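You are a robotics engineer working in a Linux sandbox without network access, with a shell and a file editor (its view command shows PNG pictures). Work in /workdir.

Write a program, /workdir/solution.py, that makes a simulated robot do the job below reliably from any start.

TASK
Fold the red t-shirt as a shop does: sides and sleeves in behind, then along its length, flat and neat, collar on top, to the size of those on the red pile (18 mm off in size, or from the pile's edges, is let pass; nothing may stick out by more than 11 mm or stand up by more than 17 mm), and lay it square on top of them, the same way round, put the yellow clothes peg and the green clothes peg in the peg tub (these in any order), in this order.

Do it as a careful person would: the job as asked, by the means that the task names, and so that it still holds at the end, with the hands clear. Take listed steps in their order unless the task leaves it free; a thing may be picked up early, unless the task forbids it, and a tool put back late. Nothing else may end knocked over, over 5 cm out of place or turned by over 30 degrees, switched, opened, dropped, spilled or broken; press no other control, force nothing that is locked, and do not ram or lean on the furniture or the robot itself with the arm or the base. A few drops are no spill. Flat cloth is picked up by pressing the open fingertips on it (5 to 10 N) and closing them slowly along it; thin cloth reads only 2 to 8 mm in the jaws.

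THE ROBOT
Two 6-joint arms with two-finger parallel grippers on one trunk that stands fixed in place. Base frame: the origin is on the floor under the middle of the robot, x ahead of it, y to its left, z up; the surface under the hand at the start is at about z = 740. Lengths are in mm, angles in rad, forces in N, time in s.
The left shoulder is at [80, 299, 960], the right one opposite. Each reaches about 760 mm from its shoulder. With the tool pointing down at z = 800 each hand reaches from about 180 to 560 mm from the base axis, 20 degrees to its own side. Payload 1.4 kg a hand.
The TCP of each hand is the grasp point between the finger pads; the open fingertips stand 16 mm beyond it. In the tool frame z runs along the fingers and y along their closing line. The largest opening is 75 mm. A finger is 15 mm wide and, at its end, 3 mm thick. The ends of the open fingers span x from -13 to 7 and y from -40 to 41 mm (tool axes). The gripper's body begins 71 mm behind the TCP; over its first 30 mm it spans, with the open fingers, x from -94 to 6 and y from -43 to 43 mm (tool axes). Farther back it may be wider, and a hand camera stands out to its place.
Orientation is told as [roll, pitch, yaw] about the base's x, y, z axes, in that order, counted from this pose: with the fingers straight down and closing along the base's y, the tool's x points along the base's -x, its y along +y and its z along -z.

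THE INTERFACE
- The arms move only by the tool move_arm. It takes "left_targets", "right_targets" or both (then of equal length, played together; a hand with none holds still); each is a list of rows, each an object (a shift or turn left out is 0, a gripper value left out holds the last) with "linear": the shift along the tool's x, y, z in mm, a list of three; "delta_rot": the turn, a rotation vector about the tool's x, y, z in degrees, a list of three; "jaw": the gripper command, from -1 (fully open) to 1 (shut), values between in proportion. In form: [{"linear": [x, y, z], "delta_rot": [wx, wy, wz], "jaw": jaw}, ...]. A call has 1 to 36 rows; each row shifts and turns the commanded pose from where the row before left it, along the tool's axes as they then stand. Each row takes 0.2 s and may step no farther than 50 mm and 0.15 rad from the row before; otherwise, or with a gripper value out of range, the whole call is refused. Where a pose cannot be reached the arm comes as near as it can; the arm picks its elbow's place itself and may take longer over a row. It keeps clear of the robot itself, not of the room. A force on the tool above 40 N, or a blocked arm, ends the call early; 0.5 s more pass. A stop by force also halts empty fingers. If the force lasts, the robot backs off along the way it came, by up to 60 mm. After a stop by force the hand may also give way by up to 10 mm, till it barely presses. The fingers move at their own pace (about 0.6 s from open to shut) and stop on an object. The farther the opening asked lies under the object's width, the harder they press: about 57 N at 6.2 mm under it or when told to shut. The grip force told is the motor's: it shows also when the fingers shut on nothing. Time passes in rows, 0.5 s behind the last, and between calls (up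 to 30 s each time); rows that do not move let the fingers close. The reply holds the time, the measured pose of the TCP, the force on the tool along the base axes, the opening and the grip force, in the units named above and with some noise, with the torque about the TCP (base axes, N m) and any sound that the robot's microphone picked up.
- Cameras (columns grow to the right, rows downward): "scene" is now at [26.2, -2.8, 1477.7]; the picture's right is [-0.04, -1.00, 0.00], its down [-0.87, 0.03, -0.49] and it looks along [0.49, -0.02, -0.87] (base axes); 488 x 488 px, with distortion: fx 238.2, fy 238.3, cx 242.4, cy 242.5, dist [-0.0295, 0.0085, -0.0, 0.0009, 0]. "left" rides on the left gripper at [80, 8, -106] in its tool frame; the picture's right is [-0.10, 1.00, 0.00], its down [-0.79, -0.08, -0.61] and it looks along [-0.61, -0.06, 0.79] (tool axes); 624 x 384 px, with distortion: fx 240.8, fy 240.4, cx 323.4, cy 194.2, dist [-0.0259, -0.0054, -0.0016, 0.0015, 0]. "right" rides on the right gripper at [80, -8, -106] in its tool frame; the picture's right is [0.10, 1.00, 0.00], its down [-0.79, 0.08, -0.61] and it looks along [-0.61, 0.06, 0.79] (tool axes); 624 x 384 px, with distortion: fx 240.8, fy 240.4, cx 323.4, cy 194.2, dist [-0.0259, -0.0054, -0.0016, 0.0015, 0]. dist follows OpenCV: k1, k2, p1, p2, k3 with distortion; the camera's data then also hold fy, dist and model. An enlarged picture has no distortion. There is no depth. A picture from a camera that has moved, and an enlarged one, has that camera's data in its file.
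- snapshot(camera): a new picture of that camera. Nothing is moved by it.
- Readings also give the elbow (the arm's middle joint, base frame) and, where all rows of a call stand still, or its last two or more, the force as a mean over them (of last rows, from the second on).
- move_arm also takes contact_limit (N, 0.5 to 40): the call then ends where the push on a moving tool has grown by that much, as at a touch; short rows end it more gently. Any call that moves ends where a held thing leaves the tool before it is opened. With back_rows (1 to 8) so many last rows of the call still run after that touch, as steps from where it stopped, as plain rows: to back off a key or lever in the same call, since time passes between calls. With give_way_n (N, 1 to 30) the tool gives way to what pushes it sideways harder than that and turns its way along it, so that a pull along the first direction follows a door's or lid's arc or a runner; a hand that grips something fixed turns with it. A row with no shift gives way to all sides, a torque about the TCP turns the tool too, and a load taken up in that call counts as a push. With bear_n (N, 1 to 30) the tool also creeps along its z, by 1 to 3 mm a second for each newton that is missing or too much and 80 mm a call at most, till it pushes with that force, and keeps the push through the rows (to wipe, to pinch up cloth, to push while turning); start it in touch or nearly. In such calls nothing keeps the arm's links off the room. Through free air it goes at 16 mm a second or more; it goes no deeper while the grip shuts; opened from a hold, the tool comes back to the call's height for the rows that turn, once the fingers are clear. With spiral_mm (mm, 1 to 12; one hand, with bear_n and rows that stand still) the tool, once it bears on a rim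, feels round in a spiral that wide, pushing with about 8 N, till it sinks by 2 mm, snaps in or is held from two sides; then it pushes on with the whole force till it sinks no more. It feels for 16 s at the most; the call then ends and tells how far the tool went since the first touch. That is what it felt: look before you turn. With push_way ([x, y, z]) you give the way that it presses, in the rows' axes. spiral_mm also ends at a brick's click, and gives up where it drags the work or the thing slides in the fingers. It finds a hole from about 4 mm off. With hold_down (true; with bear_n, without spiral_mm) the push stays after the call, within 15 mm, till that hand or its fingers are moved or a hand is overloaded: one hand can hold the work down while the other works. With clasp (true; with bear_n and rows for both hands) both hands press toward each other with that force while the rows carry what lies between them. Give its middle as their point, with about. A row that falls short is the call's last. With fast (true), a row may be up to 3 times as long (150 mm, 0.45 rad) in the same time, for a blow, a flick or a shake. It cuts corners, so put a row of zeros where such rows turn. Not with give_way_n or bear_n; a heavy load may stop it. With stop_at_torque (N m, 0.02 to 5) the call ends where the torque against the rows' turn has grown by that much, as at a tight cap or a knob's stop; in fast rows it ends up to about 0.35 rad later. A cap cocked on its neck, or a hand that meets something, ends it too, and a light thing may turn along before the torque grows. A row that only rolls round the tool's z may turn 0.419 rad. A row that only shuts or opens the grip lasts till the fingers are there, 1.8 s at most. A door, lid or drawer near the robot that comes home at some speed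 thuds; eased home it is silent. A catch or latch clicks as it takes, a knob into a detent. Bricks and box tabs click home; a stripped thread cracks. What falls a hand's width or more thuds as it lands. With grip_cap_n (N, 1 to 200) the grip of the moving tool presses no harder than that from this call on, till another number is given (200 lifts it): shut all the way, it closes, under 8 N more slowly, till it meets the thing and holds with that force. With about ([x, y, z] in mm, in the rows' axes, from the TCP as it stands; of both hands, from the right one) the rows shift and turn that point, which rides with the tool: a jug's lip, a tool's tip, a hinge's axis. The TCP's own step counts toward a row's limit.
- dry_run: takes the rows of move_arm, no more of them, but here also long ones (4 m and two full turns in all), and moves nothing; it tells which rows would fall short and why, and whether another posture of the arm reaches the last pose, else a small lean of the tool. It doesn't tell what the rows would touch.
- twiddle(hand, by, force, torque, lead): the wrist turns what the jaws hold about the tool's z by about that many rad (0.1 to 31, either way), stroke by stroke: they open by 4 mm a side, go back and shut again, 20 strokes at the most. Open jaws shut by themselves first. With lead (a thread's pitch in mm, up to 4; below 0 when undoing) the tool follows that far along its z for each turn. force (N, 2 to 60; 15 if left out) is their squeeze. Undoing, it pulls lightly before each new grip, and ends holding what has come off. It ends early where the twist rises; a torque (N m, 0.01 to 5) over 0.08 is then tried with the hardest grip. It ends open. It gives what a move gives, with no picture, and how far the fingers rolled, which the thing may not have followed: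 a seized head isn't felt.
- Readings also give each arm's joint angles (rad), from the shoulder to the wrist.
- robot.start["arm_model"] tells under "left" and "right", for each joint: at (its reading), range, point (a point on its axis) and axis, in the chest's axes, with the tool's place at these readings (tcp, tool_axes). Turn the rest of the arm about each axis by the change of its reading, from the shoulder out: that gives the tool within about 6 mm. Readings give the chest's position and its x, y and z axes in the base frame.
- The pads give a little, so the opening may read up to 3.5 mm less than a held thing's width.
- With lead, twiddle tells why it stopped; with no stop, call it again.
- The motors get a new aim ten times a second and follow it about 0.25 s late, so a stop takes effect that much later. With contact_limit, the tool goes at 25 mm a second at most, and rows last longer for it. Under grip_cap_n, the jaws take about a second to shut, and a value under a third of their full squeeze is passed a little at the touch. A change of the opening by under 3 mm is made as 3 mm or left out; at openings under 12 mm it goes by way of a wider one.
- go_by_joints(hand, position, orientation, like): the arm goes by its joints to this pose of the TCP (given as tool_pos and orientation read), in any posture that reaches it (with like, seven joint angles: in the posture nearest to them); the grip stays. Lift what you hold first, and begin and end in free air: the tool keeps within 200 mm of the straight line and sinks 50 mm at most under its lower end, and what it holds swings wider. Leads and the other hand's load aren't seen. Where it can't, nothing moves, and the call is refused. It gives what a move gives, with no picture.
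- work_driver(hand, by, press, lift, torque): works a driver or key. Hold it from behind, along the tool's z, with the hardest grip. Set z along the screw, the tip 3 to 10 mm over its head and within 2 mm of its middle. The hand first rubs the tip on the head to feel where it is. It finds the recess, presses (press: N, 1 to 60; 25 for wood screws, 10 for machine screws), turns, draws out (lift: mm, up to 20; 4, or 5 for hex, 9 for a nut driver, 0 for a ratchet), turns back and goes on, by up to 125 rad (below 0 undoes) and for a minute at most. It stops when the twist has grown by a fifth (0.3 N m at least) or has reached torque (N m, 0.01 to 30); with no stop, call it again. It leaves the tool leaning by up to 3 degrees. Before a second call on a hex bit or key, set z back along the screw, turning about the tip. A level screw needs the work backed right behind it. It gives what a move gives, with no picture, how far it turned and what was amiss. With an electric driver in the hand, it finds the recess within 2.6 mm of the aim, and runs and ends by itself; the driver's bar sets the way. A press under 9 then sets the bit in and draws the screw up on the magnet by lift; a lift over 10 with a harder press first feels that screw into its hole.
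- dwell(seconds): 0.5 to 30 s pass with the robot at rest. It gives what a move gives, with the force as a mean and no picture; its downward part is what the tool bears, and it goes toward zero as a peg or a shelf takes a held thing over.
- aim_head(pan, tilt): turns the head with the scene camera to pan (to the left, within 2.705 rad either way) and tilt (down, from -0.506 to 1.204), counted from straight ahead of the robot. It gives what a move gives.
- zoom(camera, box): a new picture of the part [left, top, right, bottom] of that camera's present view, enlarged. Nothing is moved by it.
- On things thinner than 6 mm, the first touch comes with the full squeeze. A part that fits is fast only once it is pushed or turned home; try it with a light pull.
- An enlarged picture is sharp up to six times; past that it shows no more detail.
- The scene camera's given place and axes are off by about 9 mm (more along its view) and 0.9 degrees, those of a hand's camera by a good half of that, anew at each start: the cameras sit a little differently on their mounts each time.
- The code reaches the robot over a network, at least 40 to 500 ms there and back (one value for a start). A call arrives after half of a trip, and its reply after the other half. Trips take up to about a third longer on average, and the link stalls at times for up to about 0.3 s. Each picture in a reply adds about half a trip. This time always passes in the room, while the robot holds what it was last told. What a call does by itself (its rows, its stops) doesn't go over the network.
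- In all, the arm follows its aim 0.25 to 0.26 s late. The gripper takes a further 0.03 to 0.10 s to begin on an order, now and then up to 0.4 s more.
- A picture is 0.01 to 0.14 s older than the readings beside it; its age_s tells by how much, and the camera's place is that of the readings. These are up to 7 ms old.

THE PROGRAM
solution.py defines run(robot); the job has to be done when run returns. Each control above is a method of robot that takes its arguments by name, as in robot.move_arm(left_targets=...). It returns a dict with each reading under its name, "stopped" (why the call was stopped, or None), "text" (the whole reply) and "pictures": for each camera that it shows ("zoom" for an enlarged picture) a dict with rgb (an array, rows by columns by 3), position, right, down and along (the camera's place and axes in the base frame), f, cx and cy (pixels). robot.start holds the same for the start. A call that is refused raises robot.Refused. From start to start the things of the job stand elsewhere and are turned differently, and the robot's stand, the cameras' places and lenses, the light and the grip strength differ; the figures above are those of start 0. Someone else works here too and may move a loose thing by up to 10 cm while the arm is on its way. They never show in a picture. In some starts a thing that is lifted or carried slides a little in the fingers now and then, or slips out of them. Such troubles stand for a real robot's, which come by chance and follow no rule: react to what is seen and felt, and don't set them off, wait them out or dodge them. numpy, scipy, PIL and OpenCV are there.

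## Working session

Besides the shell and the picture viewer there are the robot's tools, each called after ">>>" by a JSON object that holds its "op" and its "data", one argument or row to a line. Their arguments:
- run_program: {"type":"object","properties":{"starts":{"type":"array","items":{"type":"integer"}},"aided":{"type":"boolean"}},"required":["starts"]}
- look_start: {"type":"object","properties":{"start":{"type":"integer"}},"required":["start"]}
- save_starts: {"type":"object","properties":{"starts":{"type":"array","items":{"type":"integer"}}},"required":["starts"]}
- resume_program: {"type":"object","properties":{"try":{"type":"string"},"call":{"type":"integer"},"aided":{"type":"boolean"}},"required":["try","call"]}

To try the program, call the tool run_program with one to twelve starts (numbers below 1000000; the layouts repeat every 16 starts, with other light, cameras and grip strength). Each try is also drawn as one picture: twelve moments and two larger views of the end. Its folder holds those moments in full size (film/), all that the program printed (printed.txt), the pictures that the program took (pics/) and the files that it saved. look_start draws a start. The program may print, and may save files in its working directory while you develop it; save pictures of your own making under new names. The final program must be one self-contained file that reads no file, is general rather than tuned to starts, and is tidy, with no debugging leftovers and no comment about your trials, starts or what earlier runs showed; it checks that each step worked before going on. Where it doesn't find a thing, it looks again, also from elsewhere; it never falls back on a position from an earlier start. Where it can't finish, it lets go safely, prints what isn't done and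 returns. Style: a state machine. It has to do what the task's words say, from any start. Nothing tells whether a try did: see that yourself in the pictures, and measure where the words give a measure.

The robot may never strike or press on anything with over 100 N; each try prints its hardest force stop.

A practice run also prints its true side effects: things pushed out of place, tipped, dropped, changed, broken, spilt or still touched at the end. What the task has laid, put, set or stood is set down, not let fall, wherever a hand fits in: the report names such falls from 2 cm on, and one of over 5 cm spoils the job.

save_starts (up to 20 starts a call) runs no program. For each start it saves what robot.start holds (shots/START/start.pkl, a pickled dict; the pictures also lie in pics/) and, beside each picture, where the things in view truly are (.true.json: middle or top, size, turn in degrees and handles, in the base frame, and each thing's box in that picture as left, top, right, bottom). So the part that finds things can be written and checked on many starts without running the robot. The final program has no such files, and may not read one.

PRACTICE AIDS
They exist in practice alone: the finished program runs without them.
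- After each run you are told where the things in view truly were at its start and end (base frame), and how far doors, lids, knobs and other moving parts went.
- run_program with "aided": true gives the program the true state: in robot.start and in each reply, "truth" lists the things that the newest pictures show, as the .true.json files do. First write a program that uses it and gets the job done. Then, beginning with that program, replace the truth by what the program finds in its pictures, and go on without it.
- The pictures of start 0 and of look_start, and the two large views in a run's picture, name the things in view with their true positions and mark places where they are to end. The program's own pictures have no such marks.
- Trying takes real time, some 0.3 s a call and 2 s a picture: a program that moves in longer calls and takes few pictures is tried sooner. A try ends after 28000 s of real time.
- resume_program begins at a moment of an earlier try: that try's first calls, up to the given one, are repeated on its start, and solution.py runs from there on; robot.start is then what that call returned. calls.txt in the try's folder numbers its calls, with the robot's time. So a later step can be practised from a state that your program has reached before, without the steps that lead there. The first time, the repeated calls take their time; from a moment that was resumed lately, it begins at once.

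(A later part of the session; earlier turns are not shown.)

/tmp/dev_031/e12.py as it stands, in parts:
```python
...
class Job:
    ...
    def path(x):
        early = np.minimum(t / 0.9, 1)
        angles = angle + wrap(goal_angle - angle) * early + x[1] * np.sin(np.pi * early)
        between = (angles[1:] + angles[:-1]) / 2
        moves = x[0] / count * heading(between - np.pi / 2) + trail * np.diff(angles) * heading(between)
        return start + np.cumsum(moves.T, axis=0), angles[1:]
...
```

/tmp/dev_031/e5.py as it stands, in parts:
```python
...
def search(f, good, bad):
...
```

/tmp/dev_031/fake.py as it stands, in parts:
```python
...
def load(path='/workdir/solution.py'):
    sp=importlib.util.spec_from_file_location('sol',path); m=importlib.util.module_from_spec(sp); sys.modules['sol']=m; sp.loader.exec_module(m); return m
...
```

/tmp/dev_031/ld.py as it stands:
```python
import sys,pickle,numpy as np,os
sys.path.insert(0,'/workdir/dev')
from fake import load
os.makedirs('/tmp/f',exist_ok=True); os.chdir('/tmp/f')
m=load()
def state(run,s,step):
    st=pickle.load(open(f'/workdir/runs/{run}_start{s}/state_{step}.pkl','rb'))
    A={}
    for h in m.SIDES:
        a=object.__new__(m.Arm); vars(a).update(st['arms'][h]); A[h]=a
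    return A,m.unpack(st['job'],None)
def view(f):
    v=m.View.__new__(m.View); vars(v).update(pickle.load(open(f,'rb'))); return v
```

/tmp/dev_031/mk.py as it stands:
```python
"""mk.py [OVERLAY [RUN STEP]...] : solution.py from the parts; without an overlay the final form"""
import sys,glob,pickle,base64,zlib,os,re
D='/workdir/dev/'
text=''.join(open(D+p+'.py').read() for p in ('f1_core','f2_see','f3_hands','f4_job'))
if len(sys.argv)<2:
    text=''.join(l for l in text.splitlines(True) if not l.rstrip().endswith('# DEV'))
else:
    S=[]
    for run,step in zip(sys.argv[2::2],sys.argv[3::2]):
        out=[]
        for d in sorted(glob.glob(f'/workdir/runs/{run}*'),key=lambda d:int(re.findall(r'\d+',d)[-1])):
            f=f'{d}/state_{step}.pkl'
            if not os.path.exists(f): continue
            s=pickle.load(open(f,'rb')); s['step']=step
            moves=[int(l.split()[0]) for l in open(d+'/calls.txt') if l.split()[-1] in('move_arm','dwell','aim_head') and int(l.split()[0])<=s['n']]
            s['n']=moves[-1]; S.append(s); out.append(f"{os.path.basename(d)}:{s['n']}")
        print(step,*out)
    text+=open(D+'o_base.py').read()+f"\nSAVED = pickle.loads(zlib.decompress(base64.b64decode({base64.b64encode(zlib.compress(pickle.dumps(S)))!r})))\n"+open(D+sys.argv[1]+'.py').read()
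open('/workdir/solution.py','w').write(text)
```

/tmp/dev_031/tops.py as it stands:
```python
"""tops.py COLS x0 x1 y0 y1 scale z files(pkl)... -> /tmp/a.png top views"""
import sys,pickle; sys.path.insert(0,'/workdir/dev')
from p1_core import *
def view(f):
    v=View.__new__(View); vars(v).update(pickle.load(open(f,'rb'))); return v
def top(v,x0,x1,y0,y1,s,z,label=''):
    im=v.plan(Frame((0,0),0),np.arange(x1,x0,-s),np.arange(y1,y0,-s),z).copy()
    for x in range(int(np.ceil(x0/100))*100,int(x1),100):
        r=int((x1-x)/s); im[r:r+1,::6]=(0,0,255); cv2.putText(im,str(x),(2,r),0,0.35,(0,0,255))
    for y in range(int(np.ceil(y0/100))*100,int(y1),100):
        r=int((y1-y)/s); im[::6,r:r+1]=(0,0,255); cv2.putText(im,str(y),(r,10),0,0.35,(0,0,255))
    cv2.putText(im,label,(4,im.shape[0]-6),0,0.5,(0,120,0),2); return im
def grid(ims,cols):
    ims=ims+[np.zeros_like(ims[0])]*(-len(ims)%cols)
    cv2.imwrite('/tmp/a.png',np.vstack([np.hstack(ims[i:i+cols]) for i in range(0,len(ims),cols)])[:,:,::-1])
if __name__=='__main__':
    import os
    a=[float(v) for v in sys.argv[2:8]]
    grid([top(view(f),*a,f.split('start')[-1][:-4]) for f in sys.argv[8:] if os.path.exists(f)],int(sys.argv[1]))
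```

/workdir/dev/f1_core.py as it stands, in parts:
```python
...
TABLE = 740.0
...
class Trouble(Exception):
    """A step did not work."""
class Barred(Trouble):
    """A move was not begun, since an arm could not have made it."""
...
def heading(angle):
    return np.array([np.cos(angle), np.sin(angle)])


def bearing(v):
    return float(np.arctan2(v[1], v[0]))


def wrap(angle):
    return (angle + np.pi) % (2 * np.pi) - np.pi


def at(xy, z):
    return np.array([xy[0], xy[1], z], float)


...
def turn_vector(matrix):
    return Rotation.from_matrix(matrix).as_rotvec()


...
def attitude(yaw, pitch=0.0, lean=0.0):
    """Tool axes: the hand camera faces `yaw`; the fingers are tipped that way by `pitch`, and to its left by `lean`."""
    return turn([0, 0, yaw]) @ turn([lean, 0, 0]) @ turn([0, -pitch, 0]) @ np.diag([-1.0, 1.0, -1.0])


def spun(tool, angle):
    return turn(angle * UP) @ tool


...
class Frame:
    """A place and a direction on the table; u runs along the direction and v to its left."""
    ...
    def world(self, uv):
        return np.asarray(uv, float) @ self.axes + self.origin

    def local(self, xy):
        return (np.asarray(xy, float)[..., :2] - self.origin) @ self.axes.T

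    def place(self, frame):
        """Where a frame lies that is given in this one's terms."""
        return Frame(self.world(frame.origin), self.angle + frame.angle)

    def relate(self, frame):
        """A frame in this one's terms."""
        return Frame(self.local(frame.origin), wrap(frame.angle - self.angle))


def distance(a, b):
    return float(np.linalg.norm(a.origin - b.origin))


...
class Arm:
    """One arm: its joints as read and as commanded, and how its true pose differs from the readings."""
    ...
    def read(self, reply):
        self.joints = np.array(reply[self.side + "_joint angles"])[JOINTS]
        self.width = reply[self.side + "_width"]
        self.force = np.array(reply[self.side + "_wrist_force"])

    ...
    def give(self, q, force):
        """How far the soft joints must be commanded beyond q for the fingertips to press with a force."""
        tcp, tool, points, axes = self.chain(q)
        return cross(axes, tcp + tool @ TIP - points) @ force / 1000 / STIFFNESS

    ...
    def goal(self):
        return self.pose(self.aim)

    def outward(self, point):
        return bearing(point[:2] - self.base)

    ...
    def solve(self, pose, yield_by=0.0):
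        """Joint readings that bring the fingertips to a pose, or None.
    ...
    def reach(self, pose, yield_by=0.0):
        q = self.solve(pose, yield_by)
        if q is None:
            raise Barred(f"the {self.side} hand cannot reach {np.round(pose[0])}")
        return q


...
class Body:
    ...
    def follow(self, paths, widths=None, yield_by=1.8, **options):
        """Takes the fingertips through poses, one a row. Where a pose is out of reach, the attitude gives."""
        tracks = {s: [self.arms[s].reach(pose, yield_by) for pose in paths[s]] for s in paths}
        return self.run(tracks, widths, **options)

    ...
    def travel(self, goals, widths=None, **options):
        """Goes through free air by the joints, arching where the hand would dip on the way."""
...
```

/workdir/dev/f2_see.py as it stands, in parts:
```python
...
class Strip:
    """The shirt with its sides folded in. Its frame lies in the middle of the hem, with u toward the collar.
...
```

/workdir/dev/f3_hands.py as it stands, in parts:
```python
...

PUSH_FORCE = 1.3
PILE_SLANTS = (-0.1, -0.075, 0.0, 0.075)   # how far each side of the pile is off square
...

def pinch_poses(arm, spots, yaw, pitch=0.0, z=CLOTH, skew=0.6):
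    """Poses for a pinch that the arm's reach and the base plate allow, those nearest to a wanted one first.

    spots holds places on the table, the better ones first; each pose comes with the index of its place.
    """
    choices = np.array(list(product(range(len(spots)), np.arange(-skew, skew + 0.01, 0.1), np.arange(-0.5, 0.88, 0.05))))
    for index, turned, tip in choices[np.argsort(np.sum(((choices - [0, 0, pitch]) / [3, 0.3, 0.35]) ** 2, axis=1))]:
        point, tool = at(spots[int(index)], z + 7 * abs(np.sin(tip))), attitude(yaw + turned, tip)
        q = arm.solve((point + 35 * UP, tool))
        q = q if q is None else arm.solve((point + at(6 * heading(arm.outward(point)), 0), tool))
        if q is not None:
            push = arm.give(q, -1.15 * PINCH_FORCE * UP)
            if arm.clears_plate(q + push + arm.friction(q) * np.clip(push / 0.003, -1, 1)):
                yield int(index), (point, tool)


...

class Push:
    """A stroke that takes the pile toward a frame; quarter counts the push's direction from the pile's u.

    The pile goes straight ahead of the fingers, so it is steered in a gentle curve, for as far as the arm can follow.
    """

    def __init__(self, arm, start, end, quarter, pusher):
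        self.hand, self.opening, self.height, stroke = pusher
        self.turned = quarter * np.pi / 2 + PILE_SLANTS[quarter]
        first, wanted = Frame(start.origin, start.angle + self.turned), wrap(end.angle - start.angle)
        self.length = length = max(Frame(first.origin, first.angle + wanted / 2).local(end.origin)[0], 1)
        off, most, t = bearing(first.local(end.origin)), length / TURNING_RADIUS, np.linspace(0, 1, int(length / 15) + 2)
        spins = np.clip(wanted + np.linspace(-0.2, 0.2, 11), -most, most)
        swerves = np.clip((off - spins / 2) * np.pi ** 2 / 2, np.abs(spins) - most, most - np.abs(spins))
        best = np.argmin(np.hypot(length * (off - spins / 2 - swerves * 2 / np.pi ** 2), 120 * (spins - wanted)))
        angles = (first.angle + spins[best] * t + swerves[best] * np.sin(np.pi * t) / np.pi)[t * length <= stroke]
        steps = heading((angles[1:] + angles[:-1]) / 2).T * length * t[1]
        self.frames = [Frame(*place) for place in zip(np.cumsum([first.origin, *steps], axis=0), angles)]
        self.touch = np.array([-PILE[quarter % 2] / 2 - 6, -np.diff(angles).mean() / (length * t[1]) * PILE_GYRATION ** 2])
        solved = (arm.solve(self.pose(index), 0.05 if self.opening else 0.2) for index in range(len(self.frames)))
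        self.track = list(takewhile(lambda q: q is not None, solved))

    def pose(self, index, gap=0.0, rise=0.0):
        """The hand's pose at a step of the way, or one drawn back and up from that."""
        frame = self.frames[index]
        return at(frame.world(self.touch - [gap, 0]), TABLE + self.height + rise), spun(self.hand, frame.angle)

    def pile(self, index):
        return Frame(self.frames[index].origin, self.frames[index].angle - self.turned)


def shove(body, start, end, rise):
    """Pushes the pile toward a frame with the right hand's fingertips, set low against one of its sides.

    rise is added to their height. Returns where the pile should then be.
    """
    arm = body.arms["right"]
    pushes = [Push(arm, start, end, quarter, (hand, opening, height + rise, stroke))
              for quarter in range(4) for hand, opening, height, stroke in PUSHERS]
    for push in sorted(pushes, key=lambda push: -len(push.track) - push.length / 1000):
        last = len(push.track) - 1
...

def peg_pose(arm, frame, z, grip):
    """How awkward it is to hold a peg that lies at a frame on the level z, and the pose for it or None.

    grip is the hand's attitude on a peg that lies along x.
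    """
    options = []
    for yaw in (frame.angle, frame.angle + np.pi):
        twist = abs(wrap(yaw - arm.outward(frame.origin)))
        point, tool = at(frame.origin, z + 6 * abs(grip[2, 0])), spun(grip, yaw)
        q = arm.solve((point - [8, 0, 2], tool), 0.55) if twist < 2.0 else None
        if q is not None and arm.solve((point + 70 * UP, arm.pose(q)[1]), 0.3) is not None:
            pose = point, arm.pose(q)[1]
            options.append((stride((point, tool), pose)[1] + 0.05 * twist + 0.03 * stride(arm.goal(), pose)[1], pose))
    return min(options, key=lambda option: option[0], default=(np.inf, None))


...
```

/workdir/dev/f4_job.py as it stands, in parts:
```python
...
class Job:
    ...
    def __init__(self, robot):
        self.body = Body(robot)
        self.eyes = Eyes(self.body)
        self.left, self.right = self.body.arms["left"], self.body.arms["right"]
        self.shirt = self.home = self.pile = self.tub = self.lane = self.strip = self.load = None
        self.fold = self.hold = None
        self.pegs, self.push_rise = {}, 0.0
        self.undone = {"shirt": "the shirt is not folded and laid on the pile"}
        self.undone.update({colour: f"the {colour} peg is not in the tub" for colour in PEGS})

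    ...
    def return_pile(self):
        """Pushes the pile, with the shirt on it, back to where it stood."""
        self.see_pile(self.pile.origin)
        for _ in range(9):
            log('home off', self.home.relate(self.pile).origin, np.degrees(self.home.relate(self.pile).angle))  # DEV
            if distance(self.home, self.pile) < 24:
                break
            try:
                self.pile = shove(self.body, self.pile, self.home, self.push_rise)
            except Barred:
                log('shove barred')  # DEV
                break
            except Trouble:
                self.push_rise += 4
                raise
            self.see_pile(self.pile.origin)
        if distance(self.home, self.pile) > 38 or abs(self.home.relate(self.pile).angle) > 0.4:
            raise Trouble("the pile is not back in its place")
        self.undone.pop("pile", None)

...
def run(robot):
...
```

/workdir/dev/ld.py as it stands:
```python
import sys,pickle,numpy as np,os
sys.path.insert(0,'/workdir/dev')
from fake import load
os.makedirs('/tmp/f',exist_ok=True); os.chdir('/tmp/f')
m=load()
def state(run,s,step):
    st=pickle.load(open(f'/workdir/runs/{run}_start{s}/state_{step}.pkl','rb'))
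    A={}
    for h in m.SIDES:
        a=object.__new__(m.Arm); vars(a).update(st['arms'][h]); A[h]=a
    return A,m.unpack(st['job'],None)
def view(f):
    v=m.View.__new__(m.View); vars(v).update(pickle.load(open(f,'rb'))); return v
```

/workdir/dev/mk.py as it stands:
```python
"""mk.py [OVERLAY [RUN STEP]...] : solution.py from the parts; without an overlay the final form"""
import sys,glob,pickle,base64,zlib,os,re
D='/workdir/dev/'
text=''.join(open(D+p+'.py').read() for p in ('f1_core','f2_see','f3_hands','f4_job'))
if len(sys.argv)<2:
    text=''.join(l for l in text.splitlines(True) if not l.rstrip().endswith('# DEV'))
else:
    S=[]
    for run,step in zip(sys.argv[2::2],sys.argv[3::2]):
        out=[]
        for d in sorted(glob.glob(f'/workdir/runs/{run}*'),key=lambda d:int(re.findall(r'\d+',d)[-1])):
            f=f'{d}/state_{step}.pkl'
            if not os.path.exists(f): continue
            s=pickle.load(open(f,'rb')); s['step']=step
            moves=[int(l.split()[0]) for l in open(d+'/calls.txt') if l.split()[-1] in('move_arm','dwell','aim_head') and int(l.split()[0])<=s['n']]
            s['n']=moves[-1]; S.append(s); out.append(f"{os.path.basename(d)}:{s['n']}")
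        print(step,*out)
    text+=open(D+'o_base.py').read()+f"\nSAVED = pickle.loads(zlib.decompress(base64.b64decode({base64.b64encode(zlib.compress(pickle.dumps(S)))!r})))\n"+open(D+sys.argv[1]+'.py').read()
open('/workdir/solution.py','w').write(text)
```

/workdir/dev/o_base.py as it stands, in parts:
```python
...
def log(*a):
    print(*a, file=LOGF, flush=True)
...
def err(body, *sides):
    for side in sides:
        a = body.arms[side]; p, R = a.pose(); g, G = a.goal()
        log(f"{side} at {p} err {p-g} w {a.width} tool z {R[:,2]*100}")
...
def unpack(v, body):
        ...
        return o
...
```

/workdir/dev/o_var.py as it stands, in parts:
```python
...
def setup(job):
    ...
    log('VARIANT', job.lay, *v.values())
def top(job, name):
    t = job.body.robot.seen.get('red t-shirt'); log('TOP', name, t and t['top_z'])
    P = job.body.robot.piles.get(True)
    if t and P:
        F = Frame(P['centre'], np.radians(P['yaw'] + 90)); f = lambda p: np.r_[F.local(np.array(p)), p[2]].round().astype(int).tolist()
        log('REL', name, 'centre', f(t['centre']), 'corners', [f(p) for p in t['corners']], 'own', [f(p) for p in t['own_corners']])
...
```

View /tmp/a.png

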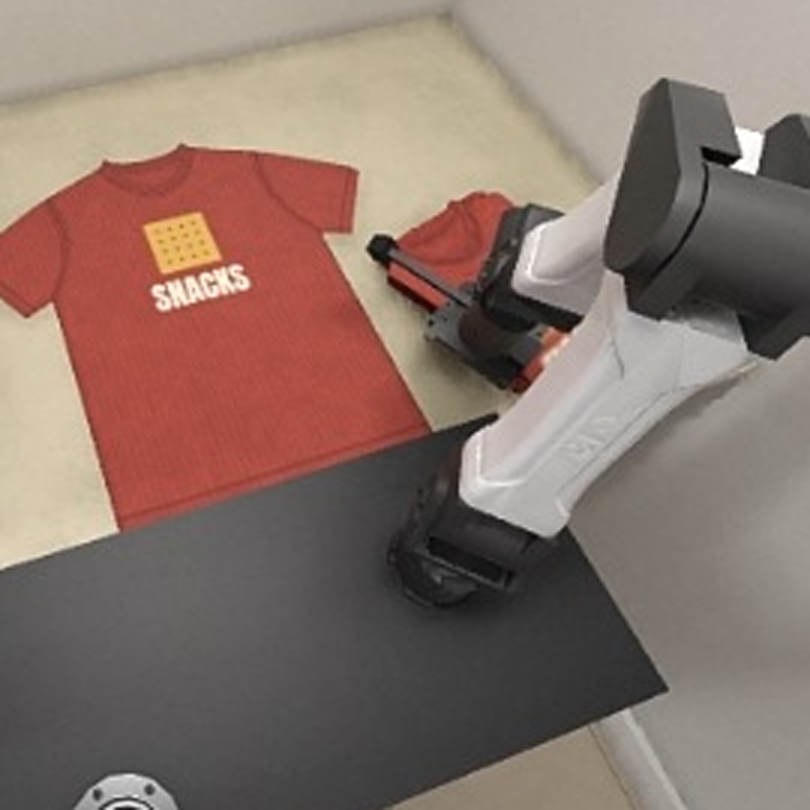

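```bash
cd /workdir/dev
python3 - <<'E'
s=open('f3_hands.py').read()
a=s.index('PUSH_FORCE = 1.3'); b=s.index('def pinch_poses')
s=s[:a]+'''PUSH_FORCE, PUSH_HEIGHT, PUSH_LEAN, STROKE = 1.3, 15.0, 0.35, 100.0
PILE_SIDES = ((128, -0.1), (104, -0.075), (128, 0), (104, 0.075))   # how far each is from the middle, and off square
PILE_GYRATION, TURNING_RADIUS = 115.0, 500.0


'''+s[b:]
a=s.index('class Push:'); b=s.index('def peg_pose')
s=s[:a]+'''class Push:
    """A stroke that takes the pile toward a frame; quarter counts the push's direction from the pile's u.

    The pile goes straight ahead of the fingers, so it is steered in a gentle curve, for as far as the arm can follow.
    """

    def __init__(self, arm, start, end, quarter, height):
        depth, slant = PILE_SIDES[quarter]
        self.turned, self.height = quarter * np.pi / 2 + slant, height
        first, wanted = Frame(start.origin, start.angle + self.turned), wrap(end.angle - start.angle)
        ahead, aside = Frame(first.origin, first.angle + wanted / 2).local(end.origin)
        self.length = length = max(ahead - 0.1 * abs(aside), 1)
        off, most, t = bearing(first.local(end.origin)), length / TURNING_RADIUS, np.linspace(0, 1, int(length / 15) + 2)
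        spins = np.clip(wanted + np.linspace(-0.2, 0.2, 11), -most, most)
        swerves = np.clip((off - spins / 2) * np.pi ** 2 / 2, np.abs(spins) - most, most - np.abs(spins))
        best = np.argmin(np.hypot(length * (off - spins / 2 - swerves * 2 / np.pi ** 2), 120 * (spins - wanted)))
        angles = (first.angle + spins[best] * t + swerves[best] * np.sin(np.pi * t) / np.pi)[t * length < STROKE + 7]
        steps = heading((angles[1:] + angles[:-1]) / 2).T * length * t[1]
        self.frames = [Frame(*place) for place in zip(np.cumsum([first.origin, *steps], axis=0), angles)]
        self.touch = np.array([-depth, -np.diff(angles).mean() / (length * t[1]) * PILE_GYRATION ** 2])
        side = np.copysign(1, wrap(arm.outward(first.world(self.touch)) - first.angle))
        self.hand = attitude(side * np.pi / 2, 0, -side * PUSH_LEAN)
        solved = (arm.solve(self.pose(index), 0.2) for index in range(len(self.frames)))
        self.track = list(takewhile(lambda q: q is not None, solved))

    def pose(self, index, gap=0.0, rise=0.0):
        """The hand's pose at a step of the way, or one drawn back and up from that."""
        frame = self.frames[index]
        return at(frame.world(self.touch - [gap, 0]), TABLE + self.height + rise), spun(self.hand, frame.angle)

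    def pile(self, index):
        return Frame(self.frames[index].origin, self.frames[index].angle - self.turned)


def shove(body, start, end, height):
    """Pushes the pile one stroke toward a frame, with the right hand's shut fingers set low against one of its sides.

    Returns where the pile should then be.
    """
    arm = body.arms["right"]
    for push in sorted((Push(arm, start, end, quarter, height) for quarter in range(4)), key=lambda push: -push.length):
        last = len(push.track) - 1
        if last < 2:
            continue
        pressed = [q + arm.give(q, at(PUSH_FORCE * frame.axes[0], 0)) for q, frame in zip(push.track, push.frames)]
        try:
            body.travel({"right": push.pose(0, 32, 120)}, {"right": 0})
            body.follow({"right": [push.pose(0, 32, rise) for rise in (85, 56, 34, 19, 9, 4)]}, yield_by=0.3)
            log('shove', start.origin, round(np.degrees(start.angle), 1), 'turned', round(np.degrees(push.turned)), 'ahead', round(push.length), last, len(push.frames) - 1, 'offset', round(push.touch[1]), 'to', push.pile(last).origin, round(np.degrees(push.pile(last).angle), 1)); err(body, "right")  # DEV
            body.run({"right": [arm.reach(push.pose(0, *back), 0.3) for back in ((23, 3), (15, 2), (7, 1))] + pressed})
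        except Barred:
            log('barred')  # DEV
            body.travel({"right": (at(arm.goal()[0], TABLE + 135), arm.goal()[1])})
            continue
        short = (push.pose(last)[0] - arm.pose()[0])[:2] @ push.frames[last].axes[0]
        log('shoved', arm.pose()[0] - push.pose(last)[0], arm.force, np.degrees(turn_vector(arm.pose()[1] @ push.pose(last)[1].T)))  # DEV
        body.follow({"right": [push.pose(last, *back) for back in ((8, 2), (22, 7), (32, 25), (32, 70), (32, 120))]})
        if short > 25:
            raise Trouble("the fingers stuck on the way")
        return push.pile(last)
    raise Barred("the hand cannot get at the pile's side")


'''+s[b:]
open('f3_hands.py','w').write(s)
s=open('f4_job.py').read()
s=s.replace('for _ in range(9):','for _ in range(12):').replace('self.push_rise = {}, 0.0','self.push_height = {}, PUSH_HEIGHT').replace('self.push_rise += 4','self.push_height += 3').replace('self.push_rise','self.push_height')
s=s.replace('distance(self.home, self.pile) < 24','distance(self.home, self.pile) < 20')
open('f4_job.py','w').write(s)
s=open('o_var.py').read()
a=s.index('ORDER ='); b=s.index('def top(')
s=s[:a]+'''def setup(job): log('VARIANT', job.lay)
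'''+s[b:]
open('o_var.py','w').write(s)
E
python3 mk.py o_plain; python3 t_fake.py 0 1 2 3 4 5 6 7 8 9 10 11 12 13 14 15 2>&1 | cut -c1-200 | tail -60; grep -E '^(shove |home off|TROUBLE|barred|===== calib)' /tmp/f/log.txt | grep -v '^home off.*XX' | awk '/^=====/{print last; print; next} /^home off/{last=$0; next} {print} END{print last}' | cut -c1-130
```

```text
0
t 173.29999999999916 undone []
1
t 181.3999999999988 undone []
2
t 218.09999999999707 undone []
3
t 214.89999999999725 undone []
4
t 202.69999999999777 undone []
5
t 223.2999999999968 undone []
6
   gap -3 left cam plate 5 8 take_peg:1577 move_peg:1587 put_pegs:1635
   gap 1 left cam plate 0 1 grip:424 take_peg:1578 move_peg:1587 put_pegs:1635
t 204.89999999999765 undone []
7
t 199.19999999999797 undone []
8
t 162.5999999999995 undone []
9
t 174.89999999999907 undone []
10
   gap 6 left cam plate 5 8 take_peg:1577 move_peg:1587 put_pegs:1635
t 188.39999999999839 undone []
11
t 220.29999999999694 undone []
12
   gap 1 right cam plate 8 11 shove:1209 return_pile:1539
return_pile: the pile is not back in its place
return_pile: the pile is not back in its place
return_pile: the pile is not back in its place
t 237.2999999999964 undone ['pile']
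13
t 201.19999999999786 undone []
14
t 173.8999999999991 undone []
15
t 173.29999999999916 undone []

===== calibrate 0 0.0 wall 15740
shove [ 351.1 -321.3] 2.9 turned 274 ahead 203 7 7 offset 11 to [ 358.7 -422.6] -2.0
shove [ 358.7 -422.6] -2.0 turned 274 ahead 102 7 7 offset -2 to [ 363.  -524.9] -1.0
home off [0.  0.1] 0.0
===== calibrate 0 0.0 wall 15743
shove [ 351.1 -321.3] 2.9 turned 274 ahead 259 7 7 offset 19 to [ 355.3 -421.8] -5.4
shove [ 355.3 -421.8] -5.4 turned 274 ahead 162 7 7 offset -10 to [ 356.  -524.9] -1.2
shove [ 356.  -524.9] -1.2 turned 274 ahead 59 4 4 offset -24 to [ 362.3 -584.1] 5.0
home off [4.4 0.6] 0.0
===== calibrate 0 0.0 wall 15747
shove [ 351.1 -321.3] 2.9 turned 274 ahead 361 7 7 offset -22 to [ 372.8 -419.8] 12.7
shove [ 372.8 -419.8] 12.7 turned 274 ahead 268 7 7 offset -4 to [ 405.7 -518.5] 14.7
shove [ 405.7 -518.5] 14.7 turned 274 ahead 167 7 7 offset 12 to [ 433.8 -611.5] 9.5
shove [ 433.8 -611.5] 9.5 turned 274 ahead 70 5 5 offset 26 to [ 445.7 -680.4] 1.5
home off [-9.3 -0.4] 1.4957437034902443
===== calibrate 0 0.0 wall 15751
shove [ 351.1 -321.3] 2.9 turned 274 ahead 328 7 7 offset -7 to [ 367.2 -424.3] 6.0
shove [ 367.2 -424.3] 6.0 turned 274 ahead 225 7 7 offset 1 to [ 386.2 -527.6] 5.7
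shove [ 386.2 -527.6] 5.7 turned 274 ahead 121 7 7 offset 8 to [ 400.2 -620.3] 2.4
shove [ 400.2 -620.3] 2.4 turned 274 ahead 27 2 2 offset 12 to [ 403. -647.] 1.0
home off [-0.  0.] 0.0
===== calibrate 0 0.0 wall 15755
shove [ 352.3 -345.8] 2.9 turned 274 ahead 376 7 7 offset 8 to [ 361.5 -446.6] -0.8
shove [ 361.5 -446.6] -0.8 turned 274 ahead 276 7 7 offset 5 to [ 365.7 -548.2] -2.9
shove [ 365.7 -548.2] -2.9 turned 274 ahead 175 7 7 offset 0 to [ 367.8 -650.1] -3.0
shove [ 367.8 -650.1] -3.0 turned 274 ahead 73 5 5 offset -3 to [ 370. -723.] -2.0
home off [0. 0.] -2.5444437451708134e-14
===== calibrate 0 0.0 wall 15758
shove [ 352.4 -347.8] 2.9 turned 274 ahead 315 7 7 offset -7 to [ 368.8 -451.3] 5.9
shove [ 368.8 -451.3] 5.9 turned 274 ahead 218 7 7 offset 8 to [ 384.5 -551.9] 2.5
shove [ 384.5 -551.9] 2.5 turned 274 ahead 118 7 7 offset 21 to [ 389.  -654.8] -6.9
shove [ 389.  -654.8] -6.9 turned -6 ahead 73 5 5 offset 26 to [ 459.1 -675.9] -15.3
home off [-0.8  8.3] 4.7357216291651
===== calibrate 0 0.0 wall 15763
shove [ 351.1 -321.3] 2.9 turned 274 ahead 347 7 7 offset -20 to [ 372.1 -420.3] 11.8
shove [ 372.1 -420.3] 11.8 turned 274 ahead 252 7 7 offset -2 to [ 402.5 -519.3] 12.9
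shove [ 402.5 -519.3] 12.9 turned 274 ahead 150 7 7 offset 15 to [ 428.3 -621. ] 5.9
shove [ 428.3 -621. ] 5.9 turned 274 ahead 45 4 4 offset 25 to [ 434.5 -666. ] 1.0
home off [-1.5 -0. ] 0.0
===== calibrate 0 0.0 wall 15768
shove [ 351.1 -321.3] 2.9 turned 274 ahead 266 7 7 offset 15 to [ 357.9 -424.6] -3.8
shove [ 357.9 -424.6] -3.8 turned 274 ahead 164 7 7 offset 12 to [ 353.6 -528.7] -9.3
shove [ 353.6 -528.7] -9.3 turned 274 ahead 60 4 4 offset 10 to [ 347. -588.] -12.0
home off [0. 0.] -2.5444437451708134e-14
===== calibrate 0 0.0 wall 15772
shove [ 351.  -319.9] 2.9 turned 274 ahead 100 7 7 offset 2 to [ 361.  -419.8] 2.0
home off [0.  0.2] -2.5444437451708134e-14
===== calibrate 0 0.0 wall 15775
shove [ 351.1 -321.2] 2.9 turned 274 ahead 149 7 7 offset -2 to [ 362.9 -425.2] 3.8
shove [ 362.9 -425.2] 3.8 turned 274 ahead 46 4 4 offset -26 to [ 371.5 -470.6] 9.1
home off [10.   1.1] -3.925223712832456
===== calibrate 0 0.0 wall 15779
shove [ 351.1 -321.3] 2.9 turned 274 ahead 309 7 7 offset 20 to [ 355.3 -424. ] -5.9
shove [ 355.3 -424. ] -5.9 turned 274 ahead 216 7 7 offset -1 to [ 351.9 -524.9] -5.6
shove [ 351.9 -524.9] -5.6 turned 274 ahead 119 7 7 offset -26 to [ 360.4 -628.6] 6.4
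shove barred
home off [25.8 15.9] -9.61367508738428
===== calibrate 0 0.0 wall 15783
shove [ 351.1 -321.3] 2.9 turned 274 ahead 344 7 7 offset -24 to [ 374.3 -423.2] 13.6
shove [ 374.3 -423.2] 13.6 turned 274 ahead 248 7 7 offset -16 to [ 412.8 -517.7] 20.9
shove [ 412.8 -517.7] 20.9 turned 274 ahead 151 7 7 offset 9 to [ 451.9 -605.5] 17.3
shove [ 451.9 -605.5] 17.3 turned 274 ahead 56 4 4 offset 26 to [ 469.5 -658.3] 10.9
home off [-13.7  -0.6] 3.8933269820347385
===== calibrate 0 0.0 wall 15787
shove [ 355.3 -324.9] 2.9 turned 274 ahead 259 7 7 offset -15 to [ 374.5 -423.8] 9.4
shove [ 374.5 -423.8] 9.4 turned 274 ahead 176 7 7 offset 6 to [ 397.5 -523.5] 6.7
shove [ 397.5 -523.5] 6.7 turned -6 ahead 200 7 7 offset 26 to [ 497.1 -531.8] -4.7
shove [ 497.1 -531.8] -4.7 turned -6 ahead 107 8 8 offset 26 to [ 599.1 -562.2] -17.0
shove barred
TROUBLE return_pile the pile is not back in its place
shove barred
TROUBLE return_pile the pile is not back in its place
shove barred
TROUBLE return_pile the pile is not back in its place
home off [-3.7 47.1] -4.963100272274121
===== calibrate 0 0.0 wall 15791
shove [ 351.1 -321.3] 2.9 turned 274 ahead 275 7 7 offset -8 to [ 367.7 -421.2] 6.6
shove [ 367.7 -421.2] 6.6 turned 274 ahead 178 7 7 offset 10 to [ 384.3 -523.6] 2.2
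shove [ 384.3 -523.6] 2.2 turned 274 ahead 75 6 6 offset 26 to [ 387.1 -598.7] -6.5
home off [-10.   -0.5] 3.5325074838171733
===== calibrate 0 0.0 wall 15795
shove [ 351.1 -321.3] 2.9 turned 274 ahead 186 7 7 offset 14 to [ 356.5 -421.5] -3.2
shove [ 356.5 -421.5] -3.2 turned 274 ahead 88 6 6 offset -24 to [ 365.  -509.3] 6.0
home off [3.  0.4] -2.5444437451708134e-14
===== calibrate 0 0.0 wall 15799
shove [ 351.1 -322.1] 2.9 turned 274 ahead 171 7 7 offset -12 to [ 369.6 -420. ] 8.0
shove [ 369.6 -420. ] 8.0 turned 274 ahead 72 5 5 offset 13 to [ 383.  -490.9] 4.0
home off [-0.   0.1] 0.0
```

```bash
cd /workdir/dev
python3 - <<'E'
s=open('f3_hands.py').read()
s=s.replace('''    for push in sorted((Push(arm, start, end, quarter, height) for quarter in range(4)), key=lambda push: -push.length):
        last = len(push.track) - 1
''','''    for quarter in (3, 1, 0, 2):
        push = Push(arm, start, end, quarter, height)
        last = len(push.track) - 1
''').replace('self.length = length = max','length = max').replace("'ahead', round(push.length), ","")
s=s.replace("np.linspace(-0.2, 0.2, 11), -most, most)","np.linspace(-0.3, 0.3, 13), -most, most)").replace("120 * (spins - wanted)","ANGLE_WEIGHT * (spins - wanted)")
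s=s.replace("PILE_GYRATION, TURNING_RADIUS = 115.0, 500.0","PILE_GYRATION, TURNING_RADIUS = 115.0, 500.0\nANGLE_WEIGHT = 70.0      # the distance that counts as much as a turn of one rad")
open('f3_hands.py','w').write(s)
E
python3 mk.py o_plain
cat > t_push.py <<'E'
import sys; sys.path.insert(0,'/workdir/dev')
from fake import *
m=load(); m.log=lambda *a:0
st=pickle.load(open('/workdir/shots/0/start.pkl','rb')); arm=m.Arm('right',st)
H={0:(363,-525,-1),1:(358,-585,5),2:(455,-680,0),3:(403,-647,1),4:(370,-723,-2),5:(457,-684,-20),6:(436,-666,1),7:(347,-588,-12),8:(361,-420,2),9:(362,-474,13),10:(340,-651,16),11:(483,-656,7),12:(593,-609,-12),13:(397,-600,-10),14:(362,-510,6),15:(383,-491,4)}
rng=np.random.default_rng(0)
for W in map(float,sys.argv[1:]):
  m.ANGLE_WEIGHT=W; print('W',W)
  for k,h in H.items():
    res=[]
    for rep in range(8):
        cal=rng.normal(0,8,2); home=m.Frame(np.array(h[:2])+cal,np.radians(h[2]+rng.normal(0,1)))
        p=m.Frame(np.array([352,-325 if k not in (4,5) else -348])+rng.normal(0,6,2),np.radians(rng.normal(3,2))); p0=p; n=0
        for n in range(12):
            e=m.Frame(p.origin+0.02*(p.origin-p0.origin)+rng.normal(0,2,2),p.angle+np.radians(rng.normal(-1,1)))
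            if m.distance(e,home)<20: break
            for q in (3,1,0,2):
                P=m.Push(arm,e,home,q,15); last=len(P.track)-1
                if last>=2: break
            else: break
            d=e.relate(P.pile(last)); g=np.linalg.norm(d.origin)/90
            p=p.place(m.Frame(d.origin+rng.normal(0,3,2)*g,d.angle+np.radians(rng.normal(0,2.2))*g))
        res.append((m.distance(p,home),abs(np.degrees(p.angle-home.angle)),n))
    r=np.array(res); print(k,'dist',r[:,0].mean().round(),r[:,0].max().round(),'ang',r[:,1].mean().round(),r[:,1].max().round(),'n',r[:,2].mean(),r[:,2].max())
E
time python3 t_push.py 70 120
```

```text
W 70.0
0 dist 8.0 18.0 ang 3.0 6.0 n 2.0 2.0
1 dist 10.0 26.0 ang 3.0 7.0 n 3.0 3.0
2 dist 8.0 16.0 ang 7.0 15.0 n 4.0 4.0
3 dist 15.0 20.0 ang 3.0 7.0 n 3.25 4.0
4 dist 8.0 15.0 ang 2.0 4.0 n 4.0 4.0
5 dist 12.0 20.0 ang 14.0 20.0 n 4.75 5.0
6 dist 12.0 14.0 ang 4.0 8.0 n 4.0 4.0
7 dist 8.0 18.0 ang 2.0 7.0 n 3.0 3.0
8 dist 9.0 21.0 ang 3.0 8.0 n 1.0 1.0
9 dist 9.0 16.0 ang 6.0 11.0 n 2.125 3.0
10 dist 23.0 30.0 ang 14.0 20.0 n 3.125 4.0
11 dist 8.0 13.0 ang 6.0 14.0 n 4.0 4.0
12 dist 7.0 11.0 ang 8.0 14.0 n 5.0 5.0
13 dist 9.0 23.0 ang 6.0 13.0 n 3.0 3.0
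14 dist 9.0 19.0 ang 3.0 7.0 n 2.0 2.0
15 dist 6.0 11.0 ang 2.0 6.0 n 2.0 2.0
W 120.0
0 dist 7.0 12.0 ang 1.0 3.0 n 2.0 2.0
1 dist 14.0 26.0 ang 2.0 5.0 n 3.0 3.0
2 dist 10.0 17.0 ang 4.0 12.0 n 4.0 4.0
3 dist 15.0 34.0 ang 2.0 6.0 n 3.375 4.0
4 dist 6.0 9.0 ang 2.0 6.0 n 4.0 4.0
5 dist 8.0 13.0 ang 11.0 15.0 n 4.875 5.0
6 dist 9.0 16.0 ang 3.0 6.0 n 3.875 4.0
7 dist 8.0 13.0 ang 2.0 4.0 n 3.0 3.0
8 dist 11.0 18.0 ang 2.0 3.0 n 1.125 2.0
9 dist 6.0 9.0 ang 5.0 9.0 n 2.625 3.0
10 dist 37.0 48.0 ang 8.0 12.0 n 3.625 4.0
11 dist 12.0 16.0 ang 5.0 10.0 n 4.25 5.0
12 dist 11.0 18.0 ang 6.0 10.0 n 5.0 5.0
13 dist 7.0 19.0 ang 5.0 11.0 n 3.0 3.0
14 dist 11.0 20.0 ang 2.0 4.0 n 2.0 2.0
15 dist 7.0 24.0 ang 2.0 4.0 n 2.0 2.0
real	0m6.174s
user	0m6.313s
sys	0m0.040s
```

```bash
cd /workdir/dev; cat t_reg.py; cat strips.py | head -30
```

```text
"""t_reg.py RUNGLOB: the finders on saved views against what the logs say"""
import sys; sys.path.insert(0,'/workdir/dev')
from ld import *
import glob,re
np.set_printoptions(precision=1,suppress=True)
num=r'\[\s*(\S+)\s+(\S+?)\s*\] (\S+)'
for d in sorted(glob.glob(f'/workdir/runs/{sys.argv[1]}_start*')):
    if not os.path.exists(d+'/state_end.pkl'): continue
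    J=m.unpack(pickle.load(open(d+'/state_end.pkl','rb'))['job'],None); load=None; step=''
    for l in open(d+'/log.txt'):
        if l.startswith('====='): step=l.split()[1]
        mm=re.match(r'seen (v\d+_(\w+)) (\w+) (None|'+num+r')(?: ERR '+num+')?',l)
        if not mm or mm.group(2) in('strip','spread_shirt'): continue
        v=view(f'{d}/{mm.group(1)}.pkl'); kind=mm.group(2)
        old=None if mm.group(4)=='None' else m.Frame([float(mm.group(5)),float(mm.group(6))],np.radians(float(mm.group(7))))
        if kind=='load':
            P=m.unpack(pickle.load(open(d+'/state_check_shirt.pkl','rb'))['job'],None)['pile']; load=m.find_load(v,P)
            print(d[-11:],'load',load and load.points.mean(0),load and (m.find_loaded_pile(v,load,P) or P).origin-P.origin); continue
        if kind=='pile' and step=='return_pile':
            new=m.find_loaded_pile(v,load,old) if old and load else None
            if new and mm.group(8):
                T=old.place(m.Frame([float(mm.group(8)),float(mm.group(9))],np.radians(float(mm.group(10)))).relate(m.Frame((0,0),0))); e=T.relate(new)
                print('     tracked',mm.group(3),e.origin,round(np.degrees(e.angle),1),'old',mm.group(8,9,10))
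            else: print('     tracked',new)
            continue
        new=m.find_pile(v,J['shirt'] if step=='survey' else J['strip'].frame) if kind=='pile' else m.find_tub(v) if kind=='tub' else m.find_peg(v,kind.split('_')[0])
        if (new is None)!=(old is None) or (new and m.distance(new,old)>2): print(d[-11:],mm.group(1,3),'old',old and old.origin,'new',new and new.origin)
"""strips.py RUN -> top views in the strip's frame"""
import sys,re,glob,os; sys.path.insert(0,'/workdir/dev')
from tops import *
run=sys.argv[1]; ims=[]; only=os.environ.get('ONLY','').split()
for d in sorted(glob.glob(f'/workdir/runs/{run}*'),key=lambda d:int(re.findall(r'\d+',d)[-1])):
    fs=sorted(glob.glob(f'{d}/v*_strip.pkl')); st=f'{d}/state_end.pkl'
    if only and d.split('start')[-1] not in only: continue
    if not fs or not os.path.exists(st): continue
    p=pickle.load(open(st,'rb'))['job']['strip'][1]['frame'][1]; F=Frame(p['origin'],p['angle']); s=float(os.environ.get('S',0.9))
    im=view(fs[-1]).plan(F,np.arange(520,-25,-s),np.arange(140,-140,-s),747).copy()
    for v in (-107.5,0,107.5): im[::5,int((140-v)/s)]=(0,0,255)
    cv2.putText(im,d.split('start')[-1],(4,16),0,0.6,(0,0,0),2); ims.append(im)
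grid(ims,min(6,len(ims)))
```

```bash
cd /workdir/dev; cat > t_strip.py <<'E'
import sys; sys.path.insert(0,'/workdir/dev')
from ld import *
import glob,re
np.set_printoptions(precision=1,suppress=True)
out=[]
m.log=lambda *a:out.append(a)
for run in sys.argv[1:]:
  for d in sorted(glob.glob(f'/workdir/runs/{run}_start*')):
    fs=sorted(glob.glob(f'{d}/v*_strip.pkl')); st=f'{d}/state_fold_sides.pkl'
    if not fs or not os.path.exists(st): continue
    J=m.unpack(pickle.load(open(st,'rb'))['job'],None); out.clear()
    S=m.Strip(view(fs[-1]),J['lane'],J['pile'])
    line=[l for l in open(d+'/log.txt') if re.match(r'seen v\d+_strip',l)][-1]
    neck=re.search(r'neck (\[.*?\]|None)',line)
    print(d[-12:],'len',round(S.length),'prints',out[0][1],'collar',round(S.collar),'true neck',neck and neck.group(1), 'widths',S.widths)
E
python3 t_strip.py 036 034
```

```text
036_start100 len 489 prints [array([331.6,   8. ])] collar 489 true neck [473, 8, 742] widths [188.5 201.5]
/036_start79 len 487 prints [array([335.2,  -7.1])] collar 489 true neck [474, -6, 742] widths [208.7 188.8]
/036_start85 len 504 prints [array([350. ,  -3.7])] collar 504 true neck [486, 6, 742] widths [206.9 193.9]
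/036_start86 len 507 prints [array([335.4,   7.7])] collar 490 true neck [480, 17, 742] widths [195.8 220. ]
/036_start88 len 488 prints [array([332.6,   1.3])] collar 488 true neck [471, 11, 742] widths [199.3 208.9]
/036_start91 len 488 prints [array([336.2,  -1.2])] collar 489 true neck [473, 6, 742] widths [197.5 193. ]
/036_start92 len 490 prints [array([337.2, -10.2])] collar 490 true neck [472, -4, 742] widths [200.1 181.5]
/036_start93 len 488 prints [array([337.6,  -5.3])] collar 489 true neck [472, -5, 742] widths [203.2 185. ]
/036_start96 len 490 prints [array([333.1,   8.5])] collar 489 true neck [474, 18, 742] widths [202.7 204.7]
/036_start97 len 491 prints [array([337.5,   0. ])] collar 491 true neck [473, 11, 742] widths [201.2 198.8]
/036_start98 len 490 prints [array([338.6,  -4.3])] collar 490 true neck [473, 4, 742] widths [198.4 187.3]
/036_start99 len 490 prints [array([334.6,   3.3])] collar 490 true neck [473, 13, 742] widths [196.9 206.7]
/034_start69 len 484 prints [array([327.9,  11.2])] collar 484 true neck [466, 24, 742] widths [219.3 224.5]
/034_start70 len 502 prints [array([333.2,   8.6])] collar 489 true neck [479, 21, 742] widths [206.  219.3]
/034_start72 len 486 prints [array([333.4,   1.3])] collar 488 true neck [474, 6, 742] widths [200.4 195.4]
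/034_start73 len 485 prints [array([332.8,  -8.6])] collar 488 true neck [473, -3, 742] widths [195.5 193.8]
/034_start76 len 484 prints [array([330.9,   2.5])] collar 486 true neck [469, 12, 742] widths [203.5 210.3]
/034_start77 len 493 prints [array([338.2,  -4.2])] collar 493 true neck [476, -3, 742] widths [205.4 177.3]
/034_start80 len 492 prints [array([337.1,  -5.7])] collar 492 true neck [476, -6, 742] widths [200.  180.7]
/034_start81 len 489 prints [array([333.5,   8.8])] collar 489 true neck [472, 10, 742] widths [212.5 208.5]
/034_start82 len 491 prints [array([336. ,  -1.8])] collar 491 true neck [475, 4, 742] widths [195.9 190.3]
/034_start83 len 487 prints [array([337.7,  -0.1])] collar 489 true neck [473, 3, 742] widths [204.6 199.3]
/034_start84 len 494 prints [array([330.3,  12.3])] collar 489 true neck [474, 18, 742] widths [203.7 228.3]
```

```bash
cd /workdir/dev; python3 mk.py o_var; python3 t_fake.py 5 10 12 2>&1 | cut -c1-200
```

```text
5
t 246.69999999999573 undone []
10
   gap 6 left cam plate 5 8 take_peg:1579 move_peg:1589 put_pegs:1637
t 211.59999999999735 undone []
12
t 246.6999999999957 undone []
```

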